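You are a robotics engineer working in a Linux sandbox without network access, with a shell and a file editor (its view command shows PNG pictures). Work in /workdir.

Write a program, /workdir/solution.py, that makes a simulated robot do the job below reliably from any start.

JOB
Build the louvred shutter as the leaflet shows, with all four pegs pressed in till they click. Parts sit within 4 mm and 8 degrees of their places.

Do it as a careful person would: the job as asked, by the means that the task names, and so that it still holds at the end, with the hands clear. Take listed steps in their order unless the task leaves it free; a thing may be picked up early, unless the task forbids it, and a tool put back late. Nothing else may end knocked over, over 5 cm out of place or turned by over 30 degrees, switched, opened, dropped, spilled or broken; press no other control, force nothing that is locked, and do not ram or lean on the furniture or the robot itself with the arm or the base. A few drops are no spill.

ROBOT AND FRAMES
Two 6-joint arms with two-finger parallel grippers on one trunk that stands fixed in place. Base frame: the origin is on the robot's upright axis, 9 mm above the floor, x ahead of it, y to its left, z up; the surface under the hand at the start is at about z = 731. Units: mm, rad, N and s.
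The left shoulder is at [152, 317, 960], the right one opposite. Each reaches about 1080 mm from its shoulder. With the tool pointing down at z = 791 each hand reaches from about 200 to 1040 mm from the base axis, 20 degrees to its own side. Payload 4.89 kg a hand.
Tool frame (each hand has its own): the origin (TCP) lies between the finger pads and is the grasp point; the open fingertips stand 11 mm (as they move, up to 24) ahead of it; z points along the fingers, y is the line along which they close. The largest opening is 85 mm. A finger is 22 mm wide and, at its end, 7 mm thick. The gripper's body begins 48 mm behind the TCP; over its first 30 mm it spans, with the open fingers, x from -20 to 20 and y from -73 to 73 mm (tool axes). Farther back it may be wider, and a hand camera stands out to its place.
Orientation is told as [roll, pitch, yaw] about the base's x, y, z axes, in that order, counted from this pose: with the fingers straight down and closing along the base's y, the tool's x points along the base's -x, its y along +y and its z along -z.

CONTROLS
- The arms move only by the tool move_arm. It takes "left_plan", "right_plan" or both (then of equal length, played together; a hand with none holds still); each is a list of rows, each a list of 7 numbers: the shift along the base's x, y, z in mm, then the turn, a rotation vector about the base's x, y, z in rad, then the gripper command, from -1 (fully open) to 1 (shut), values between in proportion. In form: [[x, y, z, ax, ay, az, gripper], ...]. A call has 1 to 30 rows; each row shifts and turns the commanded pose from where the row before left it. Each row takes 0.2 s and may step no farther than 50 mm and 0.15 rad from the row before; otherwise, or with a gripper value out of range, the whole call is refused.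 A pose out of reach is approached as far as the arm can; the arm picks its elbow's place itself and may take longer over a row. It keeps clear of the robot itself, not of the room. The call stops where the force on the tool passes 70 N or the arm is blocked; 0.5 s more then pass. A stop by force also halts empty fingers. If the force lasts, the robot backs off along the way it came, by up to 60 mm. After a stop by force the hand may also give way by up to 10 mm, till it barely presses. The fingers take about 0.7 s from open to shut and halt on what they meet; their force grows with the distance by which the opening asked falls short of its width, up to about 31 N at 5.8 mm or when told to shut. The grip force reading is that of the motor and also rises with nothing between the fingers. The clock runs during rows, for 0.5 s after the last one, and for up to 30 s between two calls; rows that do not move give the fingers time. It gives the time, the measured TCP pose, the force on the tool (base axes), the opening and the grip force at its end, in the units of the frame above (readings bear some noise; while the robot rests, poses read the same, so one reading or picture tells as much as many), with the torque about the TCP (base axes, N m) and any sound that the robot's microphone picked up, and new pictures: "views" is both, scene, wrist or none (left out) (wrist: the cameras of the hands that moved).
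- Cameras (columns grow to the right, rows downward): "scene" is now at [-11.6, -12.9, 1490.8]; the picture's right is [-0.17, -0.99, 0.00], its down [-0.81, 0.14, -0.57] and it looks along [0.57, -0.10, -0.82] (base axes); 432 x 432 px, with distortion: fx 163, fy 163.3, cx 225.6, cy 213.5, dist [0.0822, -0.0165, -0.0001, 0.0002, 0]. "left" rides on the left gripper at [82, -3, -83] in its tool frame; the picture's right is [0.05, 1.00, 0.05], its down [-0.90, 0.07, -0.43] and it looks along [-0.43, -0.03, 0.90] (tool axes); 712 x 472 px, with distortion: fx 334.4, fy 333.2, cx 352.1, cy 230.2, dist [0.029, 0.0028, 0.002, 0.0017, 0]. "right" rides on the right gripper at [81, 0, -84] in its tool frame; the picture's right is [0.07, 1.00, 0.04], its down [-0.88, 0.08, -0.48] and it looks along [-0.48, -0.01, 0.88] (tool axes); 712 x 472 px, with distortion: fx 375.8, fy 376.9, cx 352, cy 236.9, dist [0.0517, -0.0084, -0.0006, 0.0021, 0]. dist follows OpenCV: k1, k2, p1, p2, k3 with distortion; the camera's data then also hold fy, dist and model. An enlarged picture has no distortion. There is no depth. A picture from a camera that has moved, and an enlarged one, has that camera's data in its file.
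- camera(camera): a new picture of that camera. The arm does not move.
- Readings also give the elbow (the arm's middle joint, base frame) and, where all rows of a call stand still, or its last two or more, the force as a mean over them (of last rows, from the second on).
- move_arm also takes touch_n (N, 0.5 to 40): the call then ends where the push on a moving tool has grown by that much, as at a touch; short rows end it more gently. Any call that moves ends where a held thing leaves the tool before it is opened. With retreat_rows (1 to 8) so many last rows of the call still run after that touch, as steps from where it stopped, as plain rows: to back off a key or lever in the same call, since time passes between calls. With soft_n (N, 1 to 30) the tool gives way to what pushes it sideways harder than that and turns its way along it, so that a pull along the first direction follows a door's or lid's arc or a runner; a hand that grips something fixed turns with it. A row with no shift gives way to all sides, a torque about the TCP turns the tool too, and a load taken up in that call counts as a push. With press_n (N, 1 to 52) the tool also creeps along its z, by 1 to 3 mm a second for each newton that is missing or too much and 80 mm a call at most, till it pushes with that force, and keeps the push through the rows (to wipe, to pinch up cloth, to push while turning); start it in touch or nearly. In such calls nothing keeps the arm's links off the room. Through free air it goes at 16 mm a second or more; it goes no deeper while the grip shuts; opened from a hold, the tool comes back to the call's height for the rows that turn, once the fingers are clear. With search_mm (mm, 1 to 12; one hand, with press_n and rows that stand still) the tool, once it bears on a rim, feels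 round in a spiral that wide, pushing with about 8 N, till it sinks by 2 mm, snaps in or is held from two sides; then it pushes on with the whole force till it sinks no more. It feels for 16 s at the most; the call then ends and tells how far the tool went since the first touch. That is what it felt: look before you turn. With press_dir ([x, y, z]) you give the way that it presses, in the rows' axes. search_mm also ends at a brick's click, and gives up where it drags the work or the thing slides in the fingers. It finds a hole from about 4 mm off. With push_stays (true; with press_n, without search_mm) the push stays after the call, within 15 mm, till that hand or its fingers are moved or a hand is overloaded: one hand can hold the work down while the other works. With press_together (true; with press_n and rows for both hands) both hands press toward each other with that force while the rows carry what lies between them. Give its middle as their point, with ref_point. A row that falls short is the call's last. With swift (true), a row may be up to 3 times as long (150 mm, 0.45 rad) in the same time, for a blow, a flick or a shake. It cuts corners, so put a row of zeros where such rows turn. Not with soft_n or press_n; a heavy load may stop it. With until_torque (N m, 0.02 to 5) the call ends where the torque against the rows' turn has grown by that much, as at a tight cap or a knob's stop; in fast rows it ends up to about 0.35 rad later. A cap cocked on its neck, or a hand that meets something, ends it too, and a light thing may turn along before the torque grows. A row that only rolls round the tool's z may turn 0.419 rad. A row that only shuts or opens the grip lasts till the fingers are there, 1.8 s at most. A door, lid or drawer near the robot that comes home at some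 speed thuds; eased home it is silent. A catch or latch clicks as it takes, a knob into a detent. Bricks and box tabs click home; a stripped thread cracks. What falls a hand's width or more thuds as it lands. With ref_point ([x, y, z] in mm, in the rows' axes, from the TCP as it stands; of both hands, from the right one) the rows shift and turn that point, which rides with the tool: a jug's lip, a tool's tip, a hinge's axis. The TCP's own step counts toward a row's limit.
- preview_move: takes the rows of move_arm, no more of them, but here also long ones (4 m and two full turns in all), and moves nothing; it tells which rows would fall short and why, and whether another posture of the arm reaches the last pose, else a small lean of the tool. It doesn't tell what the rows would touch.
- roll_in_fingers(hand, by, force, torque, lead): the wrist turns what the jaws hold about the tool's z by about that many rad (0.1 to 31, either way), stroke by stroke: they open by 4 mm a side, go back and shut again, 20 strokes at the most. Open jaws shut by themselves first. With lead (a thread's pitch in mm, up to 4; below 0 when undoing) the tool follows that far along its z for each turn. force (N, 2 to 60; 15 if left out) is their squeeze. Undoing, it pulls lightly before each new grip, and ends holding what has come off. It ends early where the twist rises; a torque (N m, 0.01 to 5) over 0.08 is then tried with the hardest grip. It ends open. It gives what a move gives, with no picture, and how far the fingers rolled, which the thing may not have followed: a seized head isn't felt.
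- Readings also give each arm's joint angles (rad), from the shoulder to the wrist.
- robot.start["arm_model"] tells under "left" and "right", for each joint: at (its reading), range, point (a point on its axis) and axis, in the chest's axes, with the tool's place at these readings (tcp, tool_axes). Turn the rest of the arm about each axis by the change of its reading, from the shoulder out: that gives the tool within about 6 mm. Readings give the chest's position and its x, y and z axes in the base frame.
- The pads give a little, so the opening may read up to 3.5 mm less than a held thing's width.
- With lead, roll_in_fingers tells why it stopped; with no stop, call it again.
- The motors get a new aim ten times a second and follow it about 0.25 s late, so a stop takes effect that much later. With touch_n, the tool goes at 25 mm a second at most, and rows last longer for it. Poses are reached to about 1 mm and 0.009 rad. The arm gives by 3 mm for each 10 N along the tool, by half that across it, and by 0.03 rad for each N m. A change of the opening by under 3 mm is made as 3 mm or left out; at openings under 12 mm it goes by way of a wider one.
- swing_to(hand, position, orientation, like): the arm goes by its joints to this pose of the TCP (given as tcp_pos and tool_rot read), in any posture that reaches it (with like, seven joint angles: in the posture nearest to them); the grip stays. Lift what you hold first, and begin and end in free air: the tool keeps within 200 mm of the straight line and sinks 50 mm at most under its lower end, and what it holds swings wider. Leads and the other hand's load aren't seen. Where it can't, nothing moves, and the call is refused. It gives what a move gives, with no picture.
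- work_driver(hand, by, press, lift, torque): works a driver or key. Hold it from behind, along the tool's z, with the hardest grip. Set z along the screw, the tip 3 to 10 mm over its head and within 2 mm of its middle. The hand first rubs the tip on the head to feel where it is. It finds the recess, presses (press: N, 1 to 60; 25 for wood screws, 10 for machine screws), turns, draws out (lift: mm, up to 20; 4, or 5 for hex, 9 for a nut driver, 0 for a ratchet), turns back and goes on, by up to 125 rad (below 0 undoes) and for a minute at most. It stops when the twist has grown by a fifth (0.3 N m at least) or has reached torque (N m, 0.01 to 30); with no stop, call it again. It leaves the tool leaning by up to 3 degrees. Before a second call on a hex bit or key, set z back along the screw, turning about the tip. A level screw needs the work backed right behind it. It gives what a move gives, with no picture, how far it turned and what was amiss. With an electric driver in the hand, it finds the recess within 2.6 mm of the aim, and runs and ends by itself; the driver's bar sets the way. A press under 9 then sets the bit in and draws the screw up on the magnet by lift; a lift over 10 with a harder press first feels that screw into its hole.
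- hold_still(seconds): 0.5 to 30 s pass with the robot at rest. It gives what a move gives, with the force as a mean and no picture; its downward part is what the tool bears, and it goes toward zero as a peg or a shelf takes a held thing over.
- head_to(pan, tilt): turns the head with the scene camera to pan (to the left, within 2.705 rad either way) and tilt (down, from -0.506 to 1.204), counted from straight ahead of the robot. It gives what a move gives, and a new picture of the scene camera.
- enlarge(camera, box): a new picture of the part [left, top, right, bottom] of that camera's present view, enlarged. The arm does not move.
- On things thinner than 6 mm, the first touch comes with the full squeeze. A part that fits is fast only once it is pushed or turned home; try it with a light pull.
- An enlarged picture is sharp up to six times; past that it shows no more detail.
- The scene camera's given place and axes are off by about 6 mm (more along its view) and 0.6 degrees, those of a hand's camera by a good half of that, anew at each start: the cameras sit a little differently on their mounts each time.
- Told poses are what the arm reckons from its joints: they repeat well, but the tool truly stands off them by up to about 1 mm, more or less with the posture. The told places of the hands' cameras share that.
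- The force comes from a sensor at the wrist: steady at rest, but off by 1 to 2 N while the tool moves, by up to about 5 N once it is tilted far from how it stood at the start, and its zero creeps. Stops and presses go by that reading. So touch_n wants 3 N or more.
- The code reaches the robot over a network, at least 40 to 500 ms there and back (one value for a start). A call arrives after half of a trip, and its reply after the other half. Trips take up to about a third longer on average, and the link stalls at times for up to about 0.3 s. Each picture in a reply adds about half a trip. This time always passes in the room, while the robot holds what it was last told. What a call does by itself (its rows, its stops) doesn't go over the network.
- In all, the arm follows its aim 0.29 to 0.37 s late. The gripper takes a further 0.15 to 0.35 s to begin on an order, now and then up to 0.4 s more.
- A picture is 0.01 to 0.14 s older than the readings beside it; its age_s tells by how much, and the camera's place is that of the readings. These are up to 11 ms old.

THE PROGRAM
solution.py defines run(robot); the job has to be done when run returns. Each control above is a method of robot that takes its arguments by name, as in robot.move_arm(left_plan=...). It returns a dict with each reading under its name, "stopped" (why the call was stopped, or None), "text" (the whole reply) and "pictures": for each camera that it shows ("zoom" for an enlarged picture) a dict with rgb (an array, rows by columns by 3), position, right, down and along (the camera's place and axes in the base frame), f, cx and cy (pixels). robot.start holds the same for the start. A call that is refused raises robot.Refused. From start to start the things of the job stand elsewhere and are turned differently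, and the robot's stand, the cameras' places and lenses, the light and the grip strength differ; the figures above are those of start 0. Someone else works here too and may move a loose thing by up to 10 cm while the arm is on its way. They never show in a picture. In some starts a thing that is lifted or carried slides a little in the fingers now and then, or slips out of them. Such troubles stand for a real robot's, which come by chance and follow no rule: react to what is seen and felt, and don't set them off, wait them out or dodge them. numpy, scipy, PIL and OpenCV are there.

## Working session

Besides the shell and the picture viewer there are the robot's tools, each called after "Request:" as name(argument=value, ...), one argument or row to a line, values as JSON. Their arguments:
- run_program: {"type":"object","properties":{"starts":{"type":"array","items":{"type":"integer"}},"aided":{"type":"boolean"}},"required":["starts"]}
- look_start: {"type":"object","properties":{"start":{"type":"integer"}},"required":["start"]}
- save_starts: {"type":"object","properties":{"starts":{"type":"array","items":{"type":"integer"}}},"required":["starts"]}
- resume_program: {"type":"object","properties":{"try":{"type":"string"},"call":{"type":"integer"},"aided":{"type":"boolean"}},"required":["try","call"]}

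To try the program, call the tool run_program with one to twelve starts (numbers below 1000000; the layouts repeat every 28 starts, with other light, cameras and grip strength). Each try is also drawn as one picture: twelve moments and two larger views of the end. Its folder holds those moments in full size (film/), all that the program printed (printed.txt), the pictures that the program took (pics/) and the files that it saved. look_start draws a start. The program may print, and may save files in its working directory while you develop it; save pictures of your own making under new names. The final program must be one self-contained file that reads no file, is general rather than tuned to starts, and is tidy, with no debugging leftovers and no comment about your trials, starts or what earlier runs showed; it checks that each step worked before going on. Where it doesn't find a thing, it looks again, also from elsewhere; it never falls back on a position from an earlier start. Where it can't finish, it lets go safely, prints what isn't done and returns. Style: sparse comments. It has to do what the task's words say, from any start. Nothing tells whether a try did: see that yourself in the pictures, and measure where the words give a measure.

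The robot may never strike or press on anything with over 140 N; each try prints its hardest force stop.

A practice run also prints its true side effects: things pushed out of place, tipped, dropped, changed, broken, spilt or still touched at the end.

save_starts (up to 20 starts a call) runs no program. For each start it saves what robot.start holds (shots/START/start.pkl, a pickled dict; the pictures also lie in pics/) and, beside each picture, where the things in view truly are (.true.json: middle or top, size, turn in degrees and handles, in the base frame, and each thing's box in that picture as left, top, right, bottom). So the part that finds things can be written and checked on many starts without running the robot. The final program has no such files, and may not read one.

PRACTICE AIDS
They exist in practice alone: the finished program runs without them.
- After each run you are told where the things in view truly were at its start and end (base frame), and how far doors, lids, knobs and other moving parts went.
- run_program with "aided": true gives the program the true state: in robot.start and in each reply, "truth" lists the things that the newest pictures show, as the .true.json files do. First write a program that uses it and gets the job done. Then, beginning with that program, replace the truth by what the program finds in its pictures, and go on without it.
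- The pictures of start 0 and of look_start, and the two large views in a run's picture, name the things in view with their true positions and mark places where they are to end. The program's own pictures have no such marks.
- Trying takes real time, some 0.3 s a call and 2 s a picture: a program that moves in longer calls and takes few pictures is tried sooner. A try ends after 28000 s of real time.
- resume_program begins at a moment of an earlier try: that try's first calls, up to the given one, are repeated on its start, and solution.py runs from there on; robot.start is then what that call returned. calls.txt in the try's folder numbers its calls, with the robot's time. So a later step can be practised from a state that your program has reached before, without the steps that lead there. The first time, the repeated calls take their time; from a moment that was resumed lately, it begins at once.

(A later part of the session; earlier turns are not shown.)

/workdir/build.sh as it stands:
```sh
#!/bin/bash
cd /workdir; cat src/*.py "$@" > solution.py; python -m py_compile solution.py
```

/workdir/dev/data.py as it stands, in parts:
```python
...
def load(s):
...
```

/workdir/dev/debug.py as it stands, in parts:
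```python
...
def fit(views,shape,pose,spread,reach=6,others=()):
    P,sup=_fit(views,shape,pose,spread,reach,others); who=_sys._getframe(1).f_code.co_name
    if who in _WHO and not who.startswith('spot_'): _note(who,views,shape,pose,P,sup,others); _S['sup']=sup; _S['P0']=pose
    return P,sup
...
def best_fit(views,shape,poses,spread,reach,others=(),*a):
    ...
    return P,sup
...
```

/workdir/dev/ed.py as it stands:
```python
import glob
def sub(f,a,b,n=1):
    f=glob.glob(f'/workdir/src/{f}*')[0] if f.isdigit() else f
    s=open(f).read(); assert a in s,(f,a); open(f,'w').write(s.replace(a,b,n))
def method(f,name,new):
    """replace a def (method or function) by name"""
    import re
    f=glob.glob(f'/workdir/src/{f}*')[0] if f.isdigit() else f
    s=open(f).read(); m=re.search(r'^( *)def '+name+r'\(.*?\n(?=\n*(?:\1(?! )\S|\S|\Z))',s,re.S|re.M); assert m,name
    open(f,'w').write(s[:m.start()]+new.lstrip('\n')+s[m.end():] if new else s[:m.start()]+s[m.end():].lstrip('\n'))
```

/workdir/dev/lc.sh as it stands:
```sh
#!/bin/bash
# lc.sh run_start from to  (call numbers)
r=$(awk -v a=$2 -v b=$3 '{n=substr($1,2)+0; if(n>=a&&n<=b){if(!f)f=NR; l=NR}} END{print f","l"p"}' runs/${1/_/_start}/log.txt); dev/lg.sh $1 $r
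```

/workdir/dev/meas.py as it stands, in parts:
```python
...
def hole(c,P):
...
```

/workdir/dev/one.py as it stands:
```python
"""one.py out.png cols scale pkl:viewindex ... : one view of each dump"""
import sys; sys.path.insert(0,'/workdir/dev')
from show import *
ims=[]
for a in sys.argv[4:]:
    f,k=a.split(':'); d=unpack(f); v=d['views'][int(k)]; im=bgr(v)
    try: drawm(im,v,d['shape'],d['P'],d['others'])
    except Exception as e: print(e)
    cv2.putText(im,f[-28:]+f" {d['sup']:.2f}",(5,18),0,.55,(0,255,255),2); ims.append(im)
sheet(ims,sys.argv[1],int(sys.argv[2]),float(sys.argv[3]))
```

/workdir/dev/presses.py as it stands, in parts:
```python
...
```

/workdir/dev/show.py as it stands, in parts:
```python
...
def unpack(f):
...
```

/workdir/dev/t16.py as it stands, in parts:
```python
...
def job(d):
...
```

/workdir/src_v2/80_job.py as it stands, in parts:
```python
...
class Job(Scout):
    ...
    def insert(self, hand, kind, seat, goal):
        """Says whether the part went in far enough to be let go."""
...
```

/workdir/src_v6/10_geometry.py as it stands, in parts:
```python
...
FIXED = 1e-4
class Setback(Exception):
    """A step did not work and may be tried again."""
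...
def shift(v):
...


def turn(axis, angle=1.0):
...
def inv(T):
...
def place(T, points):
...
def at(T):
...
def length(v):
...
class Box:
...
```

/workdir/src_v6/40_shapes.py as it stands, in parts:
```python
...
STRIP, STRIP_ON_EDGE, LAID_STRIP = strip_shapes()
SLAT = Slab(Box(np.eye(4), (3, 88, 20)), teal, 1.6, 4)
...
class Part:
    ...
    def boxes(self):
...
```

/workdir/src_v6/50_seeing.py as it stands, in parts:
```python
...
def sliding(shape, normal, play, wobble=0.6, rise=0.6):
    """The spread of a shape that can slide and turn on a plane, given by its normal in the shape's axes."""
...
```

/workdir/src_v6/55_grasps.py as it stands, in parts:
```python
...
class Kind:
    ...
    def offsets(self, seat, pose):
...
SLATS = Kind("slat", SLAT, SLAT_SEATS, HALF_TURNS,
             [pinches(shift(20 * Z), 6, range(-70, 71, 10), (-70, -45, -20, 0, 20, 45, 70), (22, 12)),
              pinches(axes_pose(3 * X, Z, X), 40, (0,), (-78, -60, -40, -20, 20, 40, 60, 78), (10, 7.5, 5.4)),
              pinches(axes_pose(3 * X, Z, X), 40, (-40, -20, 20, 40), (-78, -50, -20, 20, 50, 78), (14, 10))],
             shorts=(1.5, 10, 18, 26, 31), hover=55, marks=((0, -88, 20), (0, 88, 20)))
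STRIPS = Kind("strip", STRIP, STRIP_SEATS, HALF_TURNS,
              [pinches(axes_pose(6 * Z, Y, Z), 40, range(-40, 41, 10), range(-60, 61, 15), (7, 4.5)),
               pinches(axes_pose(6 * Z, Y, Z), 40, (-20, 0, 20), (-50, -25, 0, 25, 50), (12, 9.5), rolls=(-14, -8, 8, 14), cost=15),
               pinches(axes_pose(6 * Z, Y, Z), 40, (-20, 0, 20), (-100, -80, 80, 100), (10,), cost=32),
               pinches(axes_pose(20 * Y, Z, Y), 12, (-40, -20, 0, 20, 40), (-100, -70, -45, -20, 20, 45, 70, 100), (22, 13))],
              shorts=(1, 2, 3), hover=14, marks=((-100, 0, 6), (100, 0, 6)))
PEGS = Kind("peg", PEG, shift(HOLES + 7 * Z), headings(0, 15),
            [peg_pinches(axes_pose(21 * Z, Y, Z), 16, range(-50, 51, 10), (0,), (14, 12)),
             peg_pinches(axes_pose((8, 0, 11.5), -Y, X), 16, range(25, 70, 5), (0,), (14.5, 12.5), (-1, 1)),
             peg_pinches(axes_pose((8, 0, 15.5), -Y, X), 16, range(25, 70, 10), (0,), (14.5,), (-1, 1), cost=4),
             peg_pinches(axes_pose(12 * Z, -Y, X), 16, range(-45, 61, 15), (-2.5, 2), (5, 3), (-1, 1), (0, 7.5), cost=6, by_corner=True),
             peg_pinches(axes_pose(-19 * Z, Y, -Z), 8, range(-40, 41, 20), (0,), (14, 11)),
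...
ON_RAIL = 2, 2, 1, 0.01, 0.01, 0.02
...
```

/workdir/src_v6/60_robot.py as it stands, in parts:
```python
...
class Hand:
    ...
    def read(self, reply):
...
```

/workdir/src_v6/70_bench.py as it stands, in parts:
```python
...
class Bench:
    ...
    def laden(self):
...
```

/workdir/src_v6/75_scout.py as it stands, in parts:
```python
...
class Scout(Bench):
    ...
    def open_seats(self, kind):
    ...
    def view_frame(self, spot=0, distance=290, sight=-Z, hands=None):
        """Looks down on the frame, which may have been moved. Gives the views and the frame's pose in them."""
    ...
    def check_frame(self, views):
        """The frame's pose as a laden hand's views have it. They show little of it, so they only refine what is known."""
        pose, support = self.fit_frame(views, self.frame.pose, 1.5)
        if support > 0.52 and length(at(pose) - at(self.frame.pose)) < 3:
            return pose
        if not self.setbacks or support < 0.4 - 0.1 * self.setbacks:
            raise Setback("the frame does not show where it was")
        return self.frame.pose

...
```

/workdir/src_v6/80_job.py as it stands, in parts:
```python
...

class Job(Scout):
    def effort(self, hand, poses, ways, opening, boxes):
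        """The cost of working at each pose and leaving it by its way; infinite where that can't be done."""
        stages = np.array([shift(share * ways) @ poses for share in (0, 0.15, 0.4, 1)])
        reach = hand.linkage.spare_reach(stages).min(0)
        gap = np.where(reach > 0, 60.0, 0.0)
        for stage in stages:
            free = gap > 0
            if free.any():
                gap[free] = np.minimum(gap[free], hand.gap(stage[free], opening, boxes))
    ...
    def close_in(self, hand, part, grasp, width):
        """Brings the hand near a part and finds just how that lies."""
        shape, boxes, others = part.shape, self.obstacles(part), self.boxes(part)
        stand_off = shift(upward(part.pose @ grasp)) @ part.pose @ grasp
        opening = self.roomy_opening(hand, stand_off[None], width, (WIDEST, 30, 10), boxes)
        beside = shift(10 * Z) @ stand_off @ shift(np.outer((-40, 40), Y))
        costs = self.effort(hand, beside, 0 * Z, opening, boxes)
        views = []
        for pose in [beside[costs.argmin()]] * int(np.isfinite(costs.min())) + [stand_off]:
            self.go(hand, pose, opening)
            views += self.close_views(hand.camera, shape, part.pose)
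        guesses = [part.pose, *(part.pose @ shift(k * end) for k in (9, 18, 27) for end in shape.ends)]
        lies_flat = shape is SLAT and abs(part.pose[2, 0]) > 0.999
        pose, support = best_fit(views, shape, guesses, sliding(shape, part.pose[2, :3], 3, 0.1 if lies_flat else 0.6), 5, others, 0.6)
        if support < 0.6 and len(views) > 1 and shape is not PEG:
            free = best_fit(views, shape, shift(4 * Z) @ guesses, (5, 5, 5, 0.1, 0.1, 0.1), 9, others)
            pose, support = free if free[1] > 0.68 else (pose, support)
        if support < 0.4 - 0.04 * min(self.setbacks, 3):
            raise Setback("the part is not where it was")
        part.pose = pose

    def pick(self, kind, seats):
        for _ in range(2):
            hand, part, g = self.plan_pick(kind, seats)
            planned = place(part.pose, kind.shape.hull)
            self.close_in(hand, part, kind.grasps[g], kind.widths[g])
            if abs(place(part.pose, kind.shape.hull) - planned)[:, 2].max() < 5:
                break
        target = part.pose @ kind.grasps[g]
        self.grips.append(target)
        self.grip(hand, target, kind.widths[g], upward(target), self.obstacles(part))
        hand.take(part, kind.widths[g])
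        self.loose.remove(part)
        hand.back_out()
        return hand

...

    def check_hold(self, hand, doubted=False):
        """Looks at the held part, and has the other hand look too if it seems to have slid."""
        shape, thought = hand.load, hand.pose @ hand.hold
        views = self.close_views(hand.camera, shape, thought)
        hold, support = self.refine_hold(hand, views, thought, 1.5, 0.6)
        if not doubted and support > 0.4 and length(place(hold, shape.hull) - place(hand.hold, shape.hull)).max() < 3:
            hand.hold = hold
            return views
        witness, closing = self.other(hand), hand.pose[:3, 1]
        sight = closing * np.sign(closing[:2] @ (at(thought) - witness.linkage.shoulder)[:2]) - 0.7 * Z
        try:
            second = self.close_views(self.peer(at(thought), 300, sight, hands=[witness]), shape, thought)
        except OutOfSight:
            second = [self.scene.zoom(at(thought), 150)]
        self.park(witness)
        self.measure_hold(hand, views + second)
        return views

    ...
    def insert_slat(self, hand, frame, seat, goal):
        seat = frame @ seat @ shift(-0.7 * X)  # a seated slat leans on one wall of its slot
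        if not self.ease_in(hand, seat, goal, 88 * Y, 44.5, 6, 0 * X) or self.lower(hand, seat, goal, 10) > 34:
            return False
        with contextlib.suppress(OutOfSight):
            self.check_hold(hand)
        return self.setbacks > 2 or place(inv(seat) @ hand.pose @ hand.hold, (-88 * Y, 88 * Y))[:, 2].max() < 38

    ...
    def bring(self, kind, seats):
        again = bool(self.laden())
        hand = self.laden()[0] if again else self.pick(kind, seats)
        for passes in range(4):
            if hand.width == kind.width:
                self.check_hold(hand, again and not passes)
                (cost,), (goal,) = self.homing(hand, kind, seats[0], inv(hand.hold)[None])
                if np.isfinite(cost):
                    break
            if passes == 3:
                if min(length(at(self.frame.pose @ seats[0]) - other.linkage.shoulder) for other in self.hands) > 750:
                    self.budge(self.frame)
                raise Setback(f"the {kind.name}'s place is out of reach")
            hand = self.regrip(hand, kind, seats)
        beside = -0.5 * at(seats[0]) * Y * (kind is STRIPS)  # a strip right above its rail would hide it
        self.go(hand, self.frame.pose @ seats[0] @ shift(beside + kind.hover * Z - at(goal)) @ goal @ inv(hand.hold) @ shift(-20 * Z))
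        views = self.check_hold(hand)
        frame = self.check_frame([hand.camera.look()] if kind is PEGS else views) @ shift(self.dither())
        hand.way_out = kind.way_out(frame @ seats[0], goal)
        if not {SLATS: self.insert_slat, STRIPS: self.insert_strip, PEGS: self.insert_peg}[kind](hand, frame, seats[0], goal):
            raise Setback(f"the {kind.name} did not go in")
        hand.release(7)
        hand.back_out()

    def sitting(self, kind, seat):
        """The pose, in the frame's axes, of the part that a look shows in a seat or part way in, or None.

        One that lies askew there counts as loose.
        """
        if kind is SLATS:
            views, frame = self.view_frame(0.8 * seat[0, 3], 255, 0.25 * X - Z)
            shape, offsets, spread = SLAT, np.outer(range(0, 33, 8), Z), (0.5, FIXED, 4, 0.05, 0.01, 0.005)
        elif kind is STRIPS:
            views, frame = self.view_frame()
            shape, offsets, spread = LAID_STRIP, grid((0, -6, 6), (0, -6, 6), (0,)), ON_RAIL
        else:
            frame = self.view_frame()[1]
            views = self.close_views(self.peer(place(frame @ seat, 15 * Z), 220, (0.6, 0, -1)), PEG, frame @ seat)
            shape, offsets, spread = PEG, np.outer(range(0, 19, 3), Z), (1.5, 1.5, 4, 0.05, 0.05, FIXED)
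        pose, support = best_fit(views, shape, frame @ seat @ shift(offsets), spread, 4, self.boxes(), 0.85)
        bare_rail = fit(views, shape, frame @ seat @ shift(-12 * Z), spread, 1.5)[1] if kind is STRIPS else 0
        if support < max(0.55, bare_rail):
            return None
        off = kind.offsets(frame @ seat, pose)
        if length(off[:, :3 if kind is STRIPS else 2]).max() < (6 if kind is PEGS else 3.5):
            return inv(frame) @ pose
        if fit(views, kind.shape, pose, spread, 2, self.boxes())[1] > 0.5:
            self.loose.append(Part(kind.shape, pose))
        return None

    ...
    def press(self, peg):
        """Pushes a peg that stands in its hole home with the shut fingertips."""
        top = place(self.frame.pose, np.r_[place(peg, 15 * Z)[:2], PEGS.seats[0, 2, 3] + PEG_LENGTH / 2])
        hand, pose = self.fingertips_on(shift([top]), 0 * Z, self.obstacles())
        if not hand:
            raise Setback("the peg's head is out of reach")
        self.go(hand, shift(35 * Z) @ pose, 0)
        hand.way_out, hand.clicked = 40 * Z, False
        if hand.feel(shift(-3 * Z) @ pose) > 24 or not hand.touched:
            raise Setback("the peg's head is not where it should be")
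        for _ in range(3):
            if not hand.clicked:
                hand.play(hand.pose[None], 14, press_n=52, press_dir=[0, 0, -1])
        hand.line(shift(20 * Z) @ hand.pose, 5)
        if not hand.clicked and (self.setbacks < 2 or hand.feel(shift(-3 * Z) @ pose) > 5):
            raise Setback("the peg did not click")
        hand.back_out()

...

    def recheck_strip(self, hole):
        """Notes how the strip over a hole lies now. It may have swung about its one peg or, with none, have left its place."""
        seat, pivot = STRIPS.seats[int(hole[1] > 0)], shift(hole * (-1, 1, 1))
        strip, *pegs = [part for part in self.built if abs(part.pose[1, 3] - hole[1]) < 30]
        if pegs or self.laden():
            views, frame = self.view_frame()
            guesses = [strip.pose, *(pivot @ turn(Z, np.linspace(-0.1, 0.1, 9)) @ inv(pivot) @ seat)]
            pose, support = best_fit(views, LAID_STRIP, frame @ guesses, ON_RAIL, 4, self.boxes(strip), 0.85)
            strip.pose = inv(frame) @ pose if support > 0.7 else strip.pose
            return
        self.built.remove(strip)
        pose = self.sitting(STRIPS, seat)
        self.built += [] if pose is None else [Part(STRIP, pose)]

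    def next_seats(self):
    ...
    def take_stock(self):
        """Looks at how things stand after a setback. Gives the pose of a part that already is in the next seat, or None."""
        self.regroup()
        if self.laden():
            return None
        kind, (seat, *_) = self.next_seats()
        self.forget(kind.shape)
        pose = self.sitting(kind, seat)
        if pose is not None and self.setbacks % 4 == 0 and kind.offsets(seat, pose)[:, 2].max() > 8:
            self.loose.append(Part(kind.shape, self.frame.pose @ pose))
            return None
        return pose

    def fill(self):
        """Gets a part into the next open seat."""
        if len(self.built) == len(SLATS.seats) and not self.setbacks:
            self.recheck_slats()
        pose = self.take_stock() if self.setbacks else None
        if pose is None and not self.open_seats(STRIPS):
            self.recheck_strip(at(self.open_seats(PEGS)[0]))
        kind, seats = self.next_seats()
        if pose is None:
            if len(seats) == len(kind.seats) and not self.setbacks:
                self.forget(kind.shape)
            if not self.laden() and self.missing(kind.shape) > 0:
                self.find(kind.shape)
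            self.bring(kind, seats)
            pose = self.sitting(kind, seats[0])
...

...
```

```bash
cd /workdir && cat > /tmp/e3.py <<'EOF'
import sys; sys.path.insert(0,'dev')
from ed import *
sub('80','''        pose, support = best_fit(views, shape, frame @ seat @ shift(offsets), spread, 4, self.boxes(), 0.85)
        bare_rail = fit(views, shape, frame @ seat @ shift(-12 * Z), spread, 1.5)[1] if kind is STRIPS else 0
        if support < max(0.55, bare_rail):
            return None
''','''        alike = [Box(frame @ box.pose, box.half + 3) for part in self.built if part.shape is shape for box in part.boxes()]
        pose, support = best_fit(views, shape, frame @ seat @ shift(offsets), spread, 4, self.boxes() + alike, 0.85)
        if support < 0.55 or (kind is STRIPS and support < bare_rail(views, frame @ seat)):
            return None
''')
sub('80','''class Job(Scout):
''','''def bare_rail(views, seat):
    """How well the frame's own holes show under a strip's seat."""
    return fit(views, LAID_STRIP, seat @ shift(-12 * Z), ON_RAIL, 1.5)[1]


class Job(Scout):
''')
sub('80','def check_hold(self, hand, doubted=False):','def check_hold(self, hand, least=0.55):')
sub('80','if not doubted and support > 0.4 and length','if support > least and length')
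sub('80','''        with contextlib.suppress(OutOfSight):
            self.check_hold(hand)
''','''        with contextlib.suppress(OutOfSight):
            self.check_hold(hand, 0.35)
''')
sub('80','self.check_hold(hand, again and not passes)','self.check_hold(hand, 1 if again and not passes else 0.55)')
sub('75','if not self.setbacks or support < 0.4 - 0.1 * self.setbacks:','if not self.setbacks or 0 < support < 0.4 - 0.1 * self.setbacks:')
sub('80','''        pose, support = best_fit(views, shape, guesses, sliding(shape, part.pose[2, :3], 3, 0.1 if lies_flat else 0.6), 5, others, 0.6)
''','''        spread = sliding(shape, part.pose[2, :3], 3, 0.1 if lies_flat else 0.6)
        pose, support = max((best_fit(views, shape, guesses, spread, reach, others, 0.6) for reach in (5, 2)), key=lambda pair: pair[1])
''')
method('80','recheck_strip','''
    def recheck_strip(self, hole):
        """Notes how the strip over a hole lies now. It may have swung about its one peg or, with none, have left its place."""
        seat, pivot = STRIPS.seats[int(hole[1] > 0)], shift(hole * (-1, 1, 1))
        strip, *pegs = [part for part in self.built if abs(part.pose[1, 3] - hole[1]) < 30]
        views, frame = self.view_frame()
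        guesses = [strip.pose, *(pivot @ turn(Z, np.linspace(-0.1, 0.1, 9)) @ inv(pivot) @ seat), *(seat @ shift((-6 * Y, 6 * Y)))]
        pose, support = best_fit(views, LAID_STRIP, frame @ guesses, ON_RAIL, 4, self.boxes(strip), 0.85)
        if support > max(0.6, bare_rail(views, frame @ seat)) and (abs(STRIPS.offsets(frame @ seat, pose)) < (3.5, 20, 3)).all():
            strip.pose = inv(frame) @ pose
        elif not pegs and not self.laden():
            self.built.remove(strip)
            raise Setback("the strip has left its place")
''')
sub('80','self.setbacks % 4 == 0 and kind.offsets','self.setbacks % 2 == 0 and kind.offsets')
sub('80','''        for _ in range(3):
            if not hand.clicked:''','''        for _ in range(2):
            if not hand.clicked:''')
sub('80','''        if pose is None and not self.open_seats(STRIPS):
            self.recheck_strip(at(self.open_seats(PEGS)[0]))
        kind, seats = self.next_seats()
        if pose is None:
''','''        kind, seats = self.next_seats()
        if pose is None:
            if kind is PEGS:
                self.recheck_strip(at(seats[0]))
''')
EOF
python /tmp/e3.py; ./build.sh dev/debug.py; grep -h "recheck_strip\|sitting LAID" runs/024_*/log.txt | awk '$5=="recheck_strip"{print $7}' | sort -n | tr '\n' ' '; cat > dev/t30.py <<'EOF'
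import sys,glob,pickle,re; sys.path.insert(0,'dev'); sys.path.insert(0,'.')
exec(open('dev/t16.py').read().split("if __name__")[0])
rows=[]
for f in sorted(glob.glob('runs/024_*/f*_sitting.pkl')):
    if pickle.load(open(f,'rb'))['shape']!='SLAT': continue
    d=unpack(f); j=job(d); views=d['views']; seat=j.open_seats(SLATS)[0]; fr=d['pose']@inv(seat)
    alike=[Box(fr@b.pose,b.half+3) for p in j.built for b in p.boxes()]
    P,s=best_fit(views,SLAT,fr@seat@shift(np.outer(range(0,33,8),Z)),(0.5, FIXED, 4, 0.05, 0.01, 0.005),4,j.boxes()+alike,.85)
    tr=min([length(np.array(t['centre'])-at(fr@seat)) for t in d['truth'] if t['name'].endswith('slat')] or [999])
    rows.append((tr<4,round(float(s),2),round(float(abs(SLATS.offsets(fr@seat,P)).max()),1)))
rows.sort(); print([r[1] for r in rows if not r[0]]); print([r[1:] for r in rows if r[0]][:10], max(r[2] for r in rows if r[0]))
EOF
export OMP_NUM_THREADS=1 OPENBLAS_NUM_THREADS=1; python dev/t30.py
```

```text
0.27 0.89 0.90 0.91 0.91 0.92 0.92 0.93 0.94 0.94 0.95 0.95 0.96 0.96 0.97 0.98 0.98 0.98 0.98 0.99 0.99 0.99 0.99 0.99 0.99 0.99 0.99 0.99 0.99 0.99 0.99 0.99 1.00 1.00 [0.0, 0.0, 0.0, 0.0, 0.0, 0.0, 0.0, 0.0, 0.0, 0.0, 0.0, 0.2, 0.21]
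[(0.71, 1.6), (0.82, 1.1), (0.83, 1.2), (0.87, 0.5), (0.87, 1.2), (0.91, 1.0), (0.92, 1.2), (0.92, 1.4), (0.94, 0.6), (0.94, 1.2)] 1.6
```

```bash
cd /workdir && cat > /tmp/e4.py <<'EOF'
import sys; sys.path.insert(0,'dev')
from ed import *
sub('80','''            if kind is PEGS:
                self.recheck_strip(at(seats[0]))
''','''            if kind is PEGS and not self.laden():
                self.recheck_strip(at(seats[0]))
''')
sub('80','''        beside = -0.5 * at(seats[0]) * Y''','''        if kind is PEGS and self.setbacks:
            self.recheck_strip(at(seats[0]))
        beside = -0.5 * at(seats[0]) * Y''')
EOF
python /tmp/e4.py; ./build.sh dev/debug.py; grep -B1 "not where it was" runs/0{16,17,18,23,24}_*/log.txt | grep "fit" | sed 's/runs.//; s/_start/ /; s/.log.txt.\[/ /; s/ [0-9]*s r[0-9]*\]//; s/  */ /g' | cut -c1-120 | tail -24; grep "recheck_strip LAID_STRIP 0.27" runs/024_*/log.txt | cut -c1-140
```

```text
017 13 381 fit follow_frame WORK 0.37 d [-14.5 7.1 0.4] r[ 0. -0. -0.4] 
017 13 391 fit follow_frame WORK 0.33 d [-13.9 7.3 -0.1] r[ 0. -0.1 -0.4] 
017 13 400 fit follow_frame WORK 0.35 d [-14.1 7.2 -0.2] r[-0. -0. -0.4] 
017 13 409 fit follow_frame WORK 0.37 d [-14.3 7.2 0.5] r[ 0. -0. -0.4] 
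017 13 418 fit follow_frame WORK 0.34 d [-14.7 7. 0.2] r[ 0. -0.1 -0.4] 
017 16 375 fit pick PEG 0.13 d [ 0. 0.2 -1.4] r[-13.3 0. -0. ] true [-0.4 -8.6 -0.8]
017 24 395 fit pick STRIP 0.38 d [ 2.1 -1. 1.4] r[ 0.1 -0. -0.3] true [-1.9 1.4 -2. ]
017 24 456 fit follow_frame WORK 0.45 d [-1.2 0.5 1.2] r[ 0. 0. -0.1] 
017 24 465 fit follow_frame WORK 0.28 d [ 1.4 -12.8 1.6] r[-0.1 0.1 0.4] 
017 24 474 fit follow_frame WORK 0.38 d [ 0.2 -12.8 0.4] r[-0. 0.1 0.3] 
017 24 483 fit follow_frame WORK 0.31 d [ 0.5 -12.6 1.8] r[0. 0.1 0.3] 
017 24 492 fit follow_frame WORK 0.38 d [ 0.5 -13.2 0.2] r[0. 0.1 0.4] 
017 24 501 fit follow_frame WORK 0.38 d [ 0. -12.9 0.5] r[-0. 0.1 0.3] 
017 24 510 fit follow_frame WORK 0.34 d [ 1.3 -12.1 1.7] r[-0. 0. 0.2] 
017 24 519 fit follow_frame WORK 0.28 d [ 1.2 -12.9 1.5] r[-0.1 0.1 0.4] 
018 318 1786 fit pick PEG 0.15 d [ 0.1 4.4 -1.2] r[-2.2 1.6 -0. ] true [ 25.5 58.1 -192.7]
018 328 325 fit pick STRIP 0.12 d [-0.3 -4.7 -1. ] r[ 0.5 -0.1 -1.9] true [-0.1 -9.2 -6.6]
023 337 444 fit close_in SLAT 0.18 d [ 4.2 -0.3 -10.5] r[-0.1 -2. -0.1] true [ 16.7 -4.5 -17.5]
023 394 331 fit close_in PEG 0.35 d [ 3.3 -0.5 -0.4] r[ 0.1 -0.2 -0. ] true [-3.3 1.1 1. ]
023 404 447 fit close_in PEG 0.39 d [-0.2 1.1 0.5] r[ 7.5 -0.5 -0. ] true [-0.4 -0.5 0.5]
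023 404 463 fit close_in PEG 0.37 d [-0.1 0.9 -0.3] r[ 8.2 -0.7 0. ] true [-1.7 -0.8 0.7]
023 410 1802 fit close_in PEG 0.33 d [-0.4 -0.4 -4.9] r[-2. 0.9 0. ] true [176. 574.2 -94.8]
024 395 416 fit close_in PEG 0.37 d [ 0.2 1.4 -0.3] r[12. -0.9 -0. ] true [ 2.5 -1.2 1.5]
024 395 440 fit close_in PEG 0.34 d [-0. 1.9 0.1] r[11.4 -0.6 -0. ] true [ 1. -1.6 1.1]
runs/024_start420/log.txt:[403 766s r1286]   fit recheck_strip LAID_STRIP 0.27 d [ -1.7 -11.   -0.1] r[ 0.   0.1 -6.7] grep: runs/016_*/log.txt: No such file or directory
```

```bash
cd /workdir && export OMP_NUM_THREADS=1; python dev/one.py v/a.png 2 1 runs/024_start420/f403_recheck_strip.pkl:0 runs/024_start410/$(ls runs/024_start410 | grep close_in | awk '$0>"f222"' | head -1):1; awk '{n=substr($1,2)+0; if(n>=218&&n<=312)print}' runs/024_start410/log.txt | grep "plan_pick\|SETB\|close_in\|jaws.* 0 \|find \|handover" | sed 's/ [0-9]*s r[0-9]*\]/]/; s/  */ /g' | cut -c1-125
```

```text
[219] fit close_in SLAT 0.19 d [-2.6 18.6 -0.1] r[ 0. -0.3 0.7] true [-16. -14.2 -2.3]
[219] fit close_in SLAT 0.87 d [ -1.9 4.8 -21.8] r[ 1.1 -0.4 0.8] true [-16.5 -0.1 15.5]
[219] plan_pick right [885.4 109.7 749.9] grasp 37 [ 0. 34.3 32. ] w6 tilt 49 cam [ 0.6 -0.4 0.8]
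[223] fit close_in SLAT 0.85 d [ 0. -0.1 -0.4] r[-0.1 0.1 -0. ] true [-16.6 -0.1 15.9]
[229] SETBACK grip the fingers met something
[253] find SLAT missing 0 [916 266 768] [903 233 768] [876 95 765]
[253] plan_pick left [903. 232.6 767.9] grasp 144 [ 0. -22.6 24.5] w6 tilt 30 cam [-0.8 0.3 -0.5]
[257] fit close_in SLAT 0.90 d [-0.6 0.1 -0.3] r[-0.1 0.2 0. ] true [-1.3 1.4 0.4]
[260] jaws left 0 -> 6.1 at [881.7 238.5 792.1] tilt 30 cam [-0.8 0.3 -0.5]
[262] plan_handover [780. 0. 828.] r[ 8.9 4.8 167. ] (np.int64(0), np.int64(38))
[269] jaws right 0 -> 6.1 at [772.5 -44.1 853.6] tilt 46 cam [0.2 0.7 0.7]
[285] plan_pick left [875.7 94.7 765. ] grasp 219 [15.6 20. 0. ] w40 tilt 0 cam [-0.9 0.5 0. ]
[290] fit close_in SLAT 0.82 d [-0.2 -0.6 -0.2] r[-0. 0.1 -0. ] true [ 0.2 -0.3 -0.8]
[293] jaws left 0 -> 40.1 at [859.7 104.3 779.7] tilt 0 cam [-0.9 0.5 0. ]
[294] SETBACK play a part slipped from the fingers
[295] jaws left 19 -> 18.7 at [859.8 104.5 839.6] tilt 0 cam [-0.9 0.5 -0. ]
```

View /workdir/v/a.png

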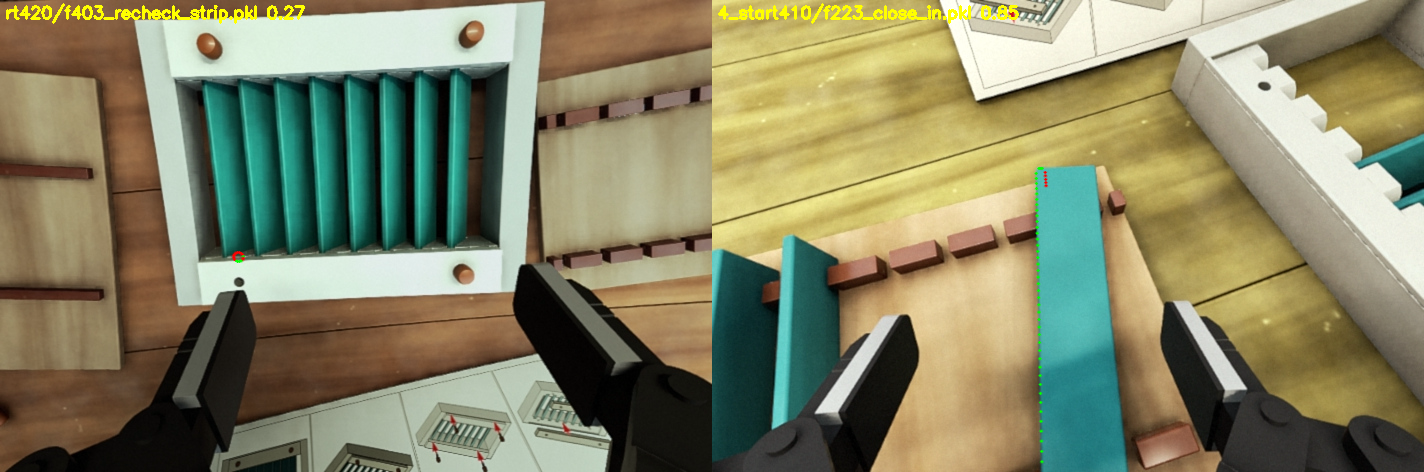

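```bash
cd /workdir && cat > /tmp/e5.py <<'EOF'
import sys; sys.path.insert(0,'dev')
from ed import *
sub('80','''(5, 5, 5, 0.1, 0.1, 0.1), 9, others)
            pose, support = free if free[1] > 0.68 else''','''(5, 5, 5, 0.1, 0.1, 0.1), 9)
            pose, support = free if free[1] > 0.62 else''')
sub('dev/debug.py',"if who in _WHO and not who.startswith('spot_'):","if who in _WHO and not who.startswith(('spot_','refine_')):")
EOF
python /tmp/e5.py; ./build.sh dev/debug.py; cat > dev/sb.sh <<'EOF'
#!/bin/bash
# sb.sh RUN : setbacks per start
for r in runs/$1_*; do echo -n "== ${r#runs/$1_start} snaps $(grep -c "heard: snap" $r/log.txt) done $(grep -c DONE $r/log.txt) $(head -3 $r/printed.txt | tr '\n' ' '): "; grep "SETBACK\|unseen\|NOT FOUND\|haul\|drag\|push_on\|Traceback" $r/log.txt | sed 's/ [0-9]*s r[0-9]*\]/]/; s/SETBACK [a-z_]* //; s/a part slipped from the fingers/slip/; s/the frame does not show where it was/frame?/; s/  */ /g' | cut -c1-70 | tr '\n' ';'; echo; done
EOF
chmod +x dev/sb.sh; rm -rf src_v6; cp -r src src_v6; export OMP_NUM_THREADS=1 OPENBLAS_NUM_THREADS=1; timeout 560 python dev/mock.py 4 16 2>&1 | tail -8
```

```text
4 (8, 2, 4) 273c 142p 114s  
Stopped: the grip missed.
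Not done: 1 of the 4 pegs.
16 (8, 2, 3) 612c 346p 362s 21 
```

```bash
cd /workdir && grep -n "SETBACK\|DONE 13" /tmp/mock/16/log.txt | head -5 | cut -c1-100; grep -A14 "DONE 13" /tmp/mock/16/log.txt | grep -v fit_frame | cut -c1-140; grep "plan_pick\|plan_hand\|jaws.* 0 " /tmp/mock/16/log.txt | tail -8 | cut -c1-140; grep -n "def grip" -A16 dev/mock.py | cut -c1-200
```

```text
189:[285 458s r76] SETBACK fill the strip has left its place
255:[353 552s r114] SETBACK grip the grip missed
300:[386 601s r131] SETBACK grip the grip missed
335:[419 654s r148] SETBACK grip the grip missed
380:[452 708s r166] SETBACK grip the grip missed
[669 1058s r262] fill DONE 13
[671 1062s r263]   fit recheck_strip LAID_STRIP 0.99 d [-0.  0. -0.] r[-0.  0.  0.] 
[671 1062s r266] plan_pick right [ 818.6 -448.6  754.5] grasp 285 [20.8 -3.   0. ] w38 tilt 30 cam [ 0.1 -0.9 -0.5]
[678 1078s r266] feel left [0. 0. 0.] F[0. 0. 0.]
[872 1407s r336] plan_pick right [ 811.5 -449.1  754.5] grasp 275 [18.8  6.   0. ] w38 tilt 45 cam [ 0.  -0.7  0.7]
[879 1419s r336] jaws right 0 -> 30.5 at [ 810.7 -440.2  772. ] tilt 45 cam [ 0.  -0.7  0.7]
[897 1455s r344] plan_pick right [ 810.7 -449.1  754.6] grasp 275 [18.8  6.   0. ] w38 tilt 30 cam [ 0.1 -0.9  0.5]
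[904 1467s r345] jaws right 0 -> 30.6 at [ 810.6 -445.1  773.8] tilt 30 cam [ 0.1 -0.9  0.5]
[922 1499s r353] plan_pick right [ 810.3 -449.2  754.5] grasp 275 [18.8  6.   0. ] w38 tilt 30 cam [ 0.1 -0.9  0.5]
[929 1511s r353] jaws right 0 -> 30.5 at [ 809.8 -445.   773.7] tilt 30 cam [ 0.1 -0.9  0.5]
[947 1542s r362] plan_pick right [ 809.4 -449.3  754.5] grasp 285 [20.8 -3.   0. ] w38 tilt 30 cam [ 0.1 -0.9 -0.5]
[954 1554s r362] jaws right 0 -> 30.5 at [ 809.7 -457.   773.9] tilt 30 cam [ 0.1 -0.9 -0.5]
```

```bash
cd /workdir && sed -n '176,256p' /tmp/mock/16/log.txt | grep -v "fit_frame\|feel left \[0. 0. 0.\]\|confirm_peg PEG 0.[0-4]\|check_tray" | sed 's/ [0-9]*s r[0-9]*\]/]/; s/  */ /g' | cut -c1-120; grep -n -i "open" dev/mock.py | cut -c1-220 | head
```

```text
[283] fill DONE 10
[285] fit recheck_strip LAID_STRIP 0.98 d [ 0.1 -0. -0. ] r[ 0. 0. -0.] 
[285] SETBACK fill the strip has left its place
[289] fit sitting LAID_STRIP 0.98 d [-0. -0.2 0. ] r[ 0. 0. -0.1] 
[289] fill DONE 10
[291] fit recheck_strip LAID_STRIP 0.98 d [ 0. 0. -0.] r[0. 0. 0.] 
[297] fit confirm_peg PEG 0.99 d [ 2.5 -0.1 -34.3] r[ 0.1 -2.1 0. ] 
[297] fit confirm_peg PEG 0.77 d [-1.7 -0.4 34.6] r[ 0.1 -0.2 -0. ] 
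[301] fit confirm_peg PEG 0.99 d [ -1.3 0.5 -34.9] r[-0. -0.5 0. ] 
[301] fit confirm_peg PEG 0.78 d [ 1.6 0.5 35.5] r[-0.2 -0.2 -0. ] 
[310] fit confirm_peg PEG 1.00 d [36.5 1. 0.3] r[0. 0.1 0. ] 
[314] fit confirm_peg PEG 0.99 d [36.6 -1.2 0.8] r[ 0. 0. -0.] 
[314] find PEG missing 0 [741 280 778] [715 336 776] [ 826 -448 755] [ 691 -478 754]
[314] plan_pick left [715.1 336. 775.8] grasp 12 [ 2.1 0. 32.8] w16 tilt 10 cam [-1. 0. -0.2]
[321] feel left [-0.1 -0.1 0. ] F[0. 0. 0.]
[322] jaws left 0 -> 15.0 at [713. 336. 808.6] tilt 10 cam [-1. 0. -0.2]
[324] fit check_hold PEG 1.00 d [-0.1 -0. 0.1] r[-0. -0.3 0. ] 
[326] fit check_hold PEG 1.00 d [-0. -0. 0.] r[ 0. 0. -0.] 
[328] fit insert_peg STRIP 0.88 d [ 0.1 -0.1 0. ] r[ 0.2 -0. 0.1] 
[330] feel left [ 0.3 -0.3 -0.1] F[0. 0. 0.] load [-100. -96.6 65.8]
[331] feel left [ 0.3 -0.3 -0.1] F[0. 0. 0.] load [-100. -96.6 54.8]
[332] jaws left 23 -> 23.0 at [878.2 83.8 834.5] tilt 10 cam [-0.9 0.4 -0.2]
[337] fit sitting PEG 0.99 d [-1. -0.4 3.6] r[ 0.1 -0.6 0. ] 
[339] ! left the force on the tool changed by as much as was asked F [0, 0, 0] op 0.0
[339] feel left [-0.1 0. -8.7] F[0. 0. 0.]
[340] play PRESS [887.4 81.3 840.6] F[0. 0. 0.] op 0.0 {'stopped': None, 'heard': 'snap'}
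[342] fill DONE 11
[344] fit recheck_strip LAID_STRIP 0.99 d [-0. 0. 0.] r[-0. -0. 0.] 
[344] plan_pick right [ 825.8 -448.1 754.5] grasp 285 [20.8 -3. 0. ] w38 tilt 30 cam [ 0.1 -0.9 -0.5]
[351] feel left [-0.1 0. 0.1] F[0. 0. 0.]
[352] jaws right 0 -> 30.5 at [ 826.3 -455.9 774. ] tilt 30 cam [ 0.1 -0.9 -0.5]
[353] jaws right 44 -> 44.0 at [ 826.3 -455.9 774. ] tilt 30 cam [ 0.1 -0.9 -0.5]
[353] SETBACK grip the grip missed
5:for f in sorted(glob.glob('src/[1-4]*.py')): exec(compile(open(f).read(),f,'exec'))
26:        s.st=pickle.load(open(f'shots/{n%28}/start.pkl','rb')); W=pickle.load(open('dev/worlds.pkl','rb'))[n%28]
71:        for h,T in s.T.items(): d.update({h+'_tcp_pos':at(T).round(1),h+'_tool_rot':Rotation.from_matrix((T@DOWN)[:3,:3]).as_euler('xyz').round(3),h+'_opening':round(s.op[h],1),h+'_contact_force':[0,0,0]})
120:SRC=open('solution.py').read()
124:    if hook: g=dict(globals()); exec(open('dev/hooks.py').read(),g); m.hook=g[hook](m,np.random.default_rng(n))
126:    print(n,m.verdict(),f'{m.calls}c {m.pics}p {time.time()-t:.0f}s',open(d+'/log.txt').read().count('SETBACK') or '',m.bumps[:3] or '',flush=True)
```

```bash
cd /workdir && python - <<'EOF'
import sys; sys.path.insert(0,'dev')
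from ed import *
sub('80','if support > max(0.6, bare_rail(views, frame @ seat)) and','if support > max(0.6, bare_rail(views, frame @ seat) - 0.08) and')
EOF
./build.sh dev/debug.py; grep -h -A12 "plan_pick.* w38" runs/0*/log.txt | grep "jaws [a-z]* 0 " | cut -c1-70 | head; grep -n "PEG" dev/mock.py | cut -c1-200 | head -5
```

```text
[319 666s r961] jaws right 0 -> 38.4 at [ 826.6 -451.9  759.6] tilt 30
[330 704s r1015] jaws right 0 -> 16.0 at [ 702.8 -459.9  759.3] tilt 4
[725 1645s r2226] jaws right 0 -> 38.4 at [ 817.7 -453.   770.9] tilt 
[738 1683s r2268] jaws right 0 -> 15.7 at [ 748.6 -316.4  782.4] tilt 
[511 968s r1501] jaws right 0 -> 38.8 at [1046.1 -190.5  774.4] tilt 3
[523 997s r1539] jaws right 0 -> 15.6 at [ 838.4 -273.5  783.4] tilt 3
[586 1416s r2020] jaws left 0 -> 38.5 at [930.8 409.9 768.8] tilt 0 ca
[600 1456s r2064] jaws left 0 -> 16.1 at [809.1 469.1 770.2] tilt 45 c
121:SH=dict(slat=SLAT,strip=STRIP,peg=PEG)
```

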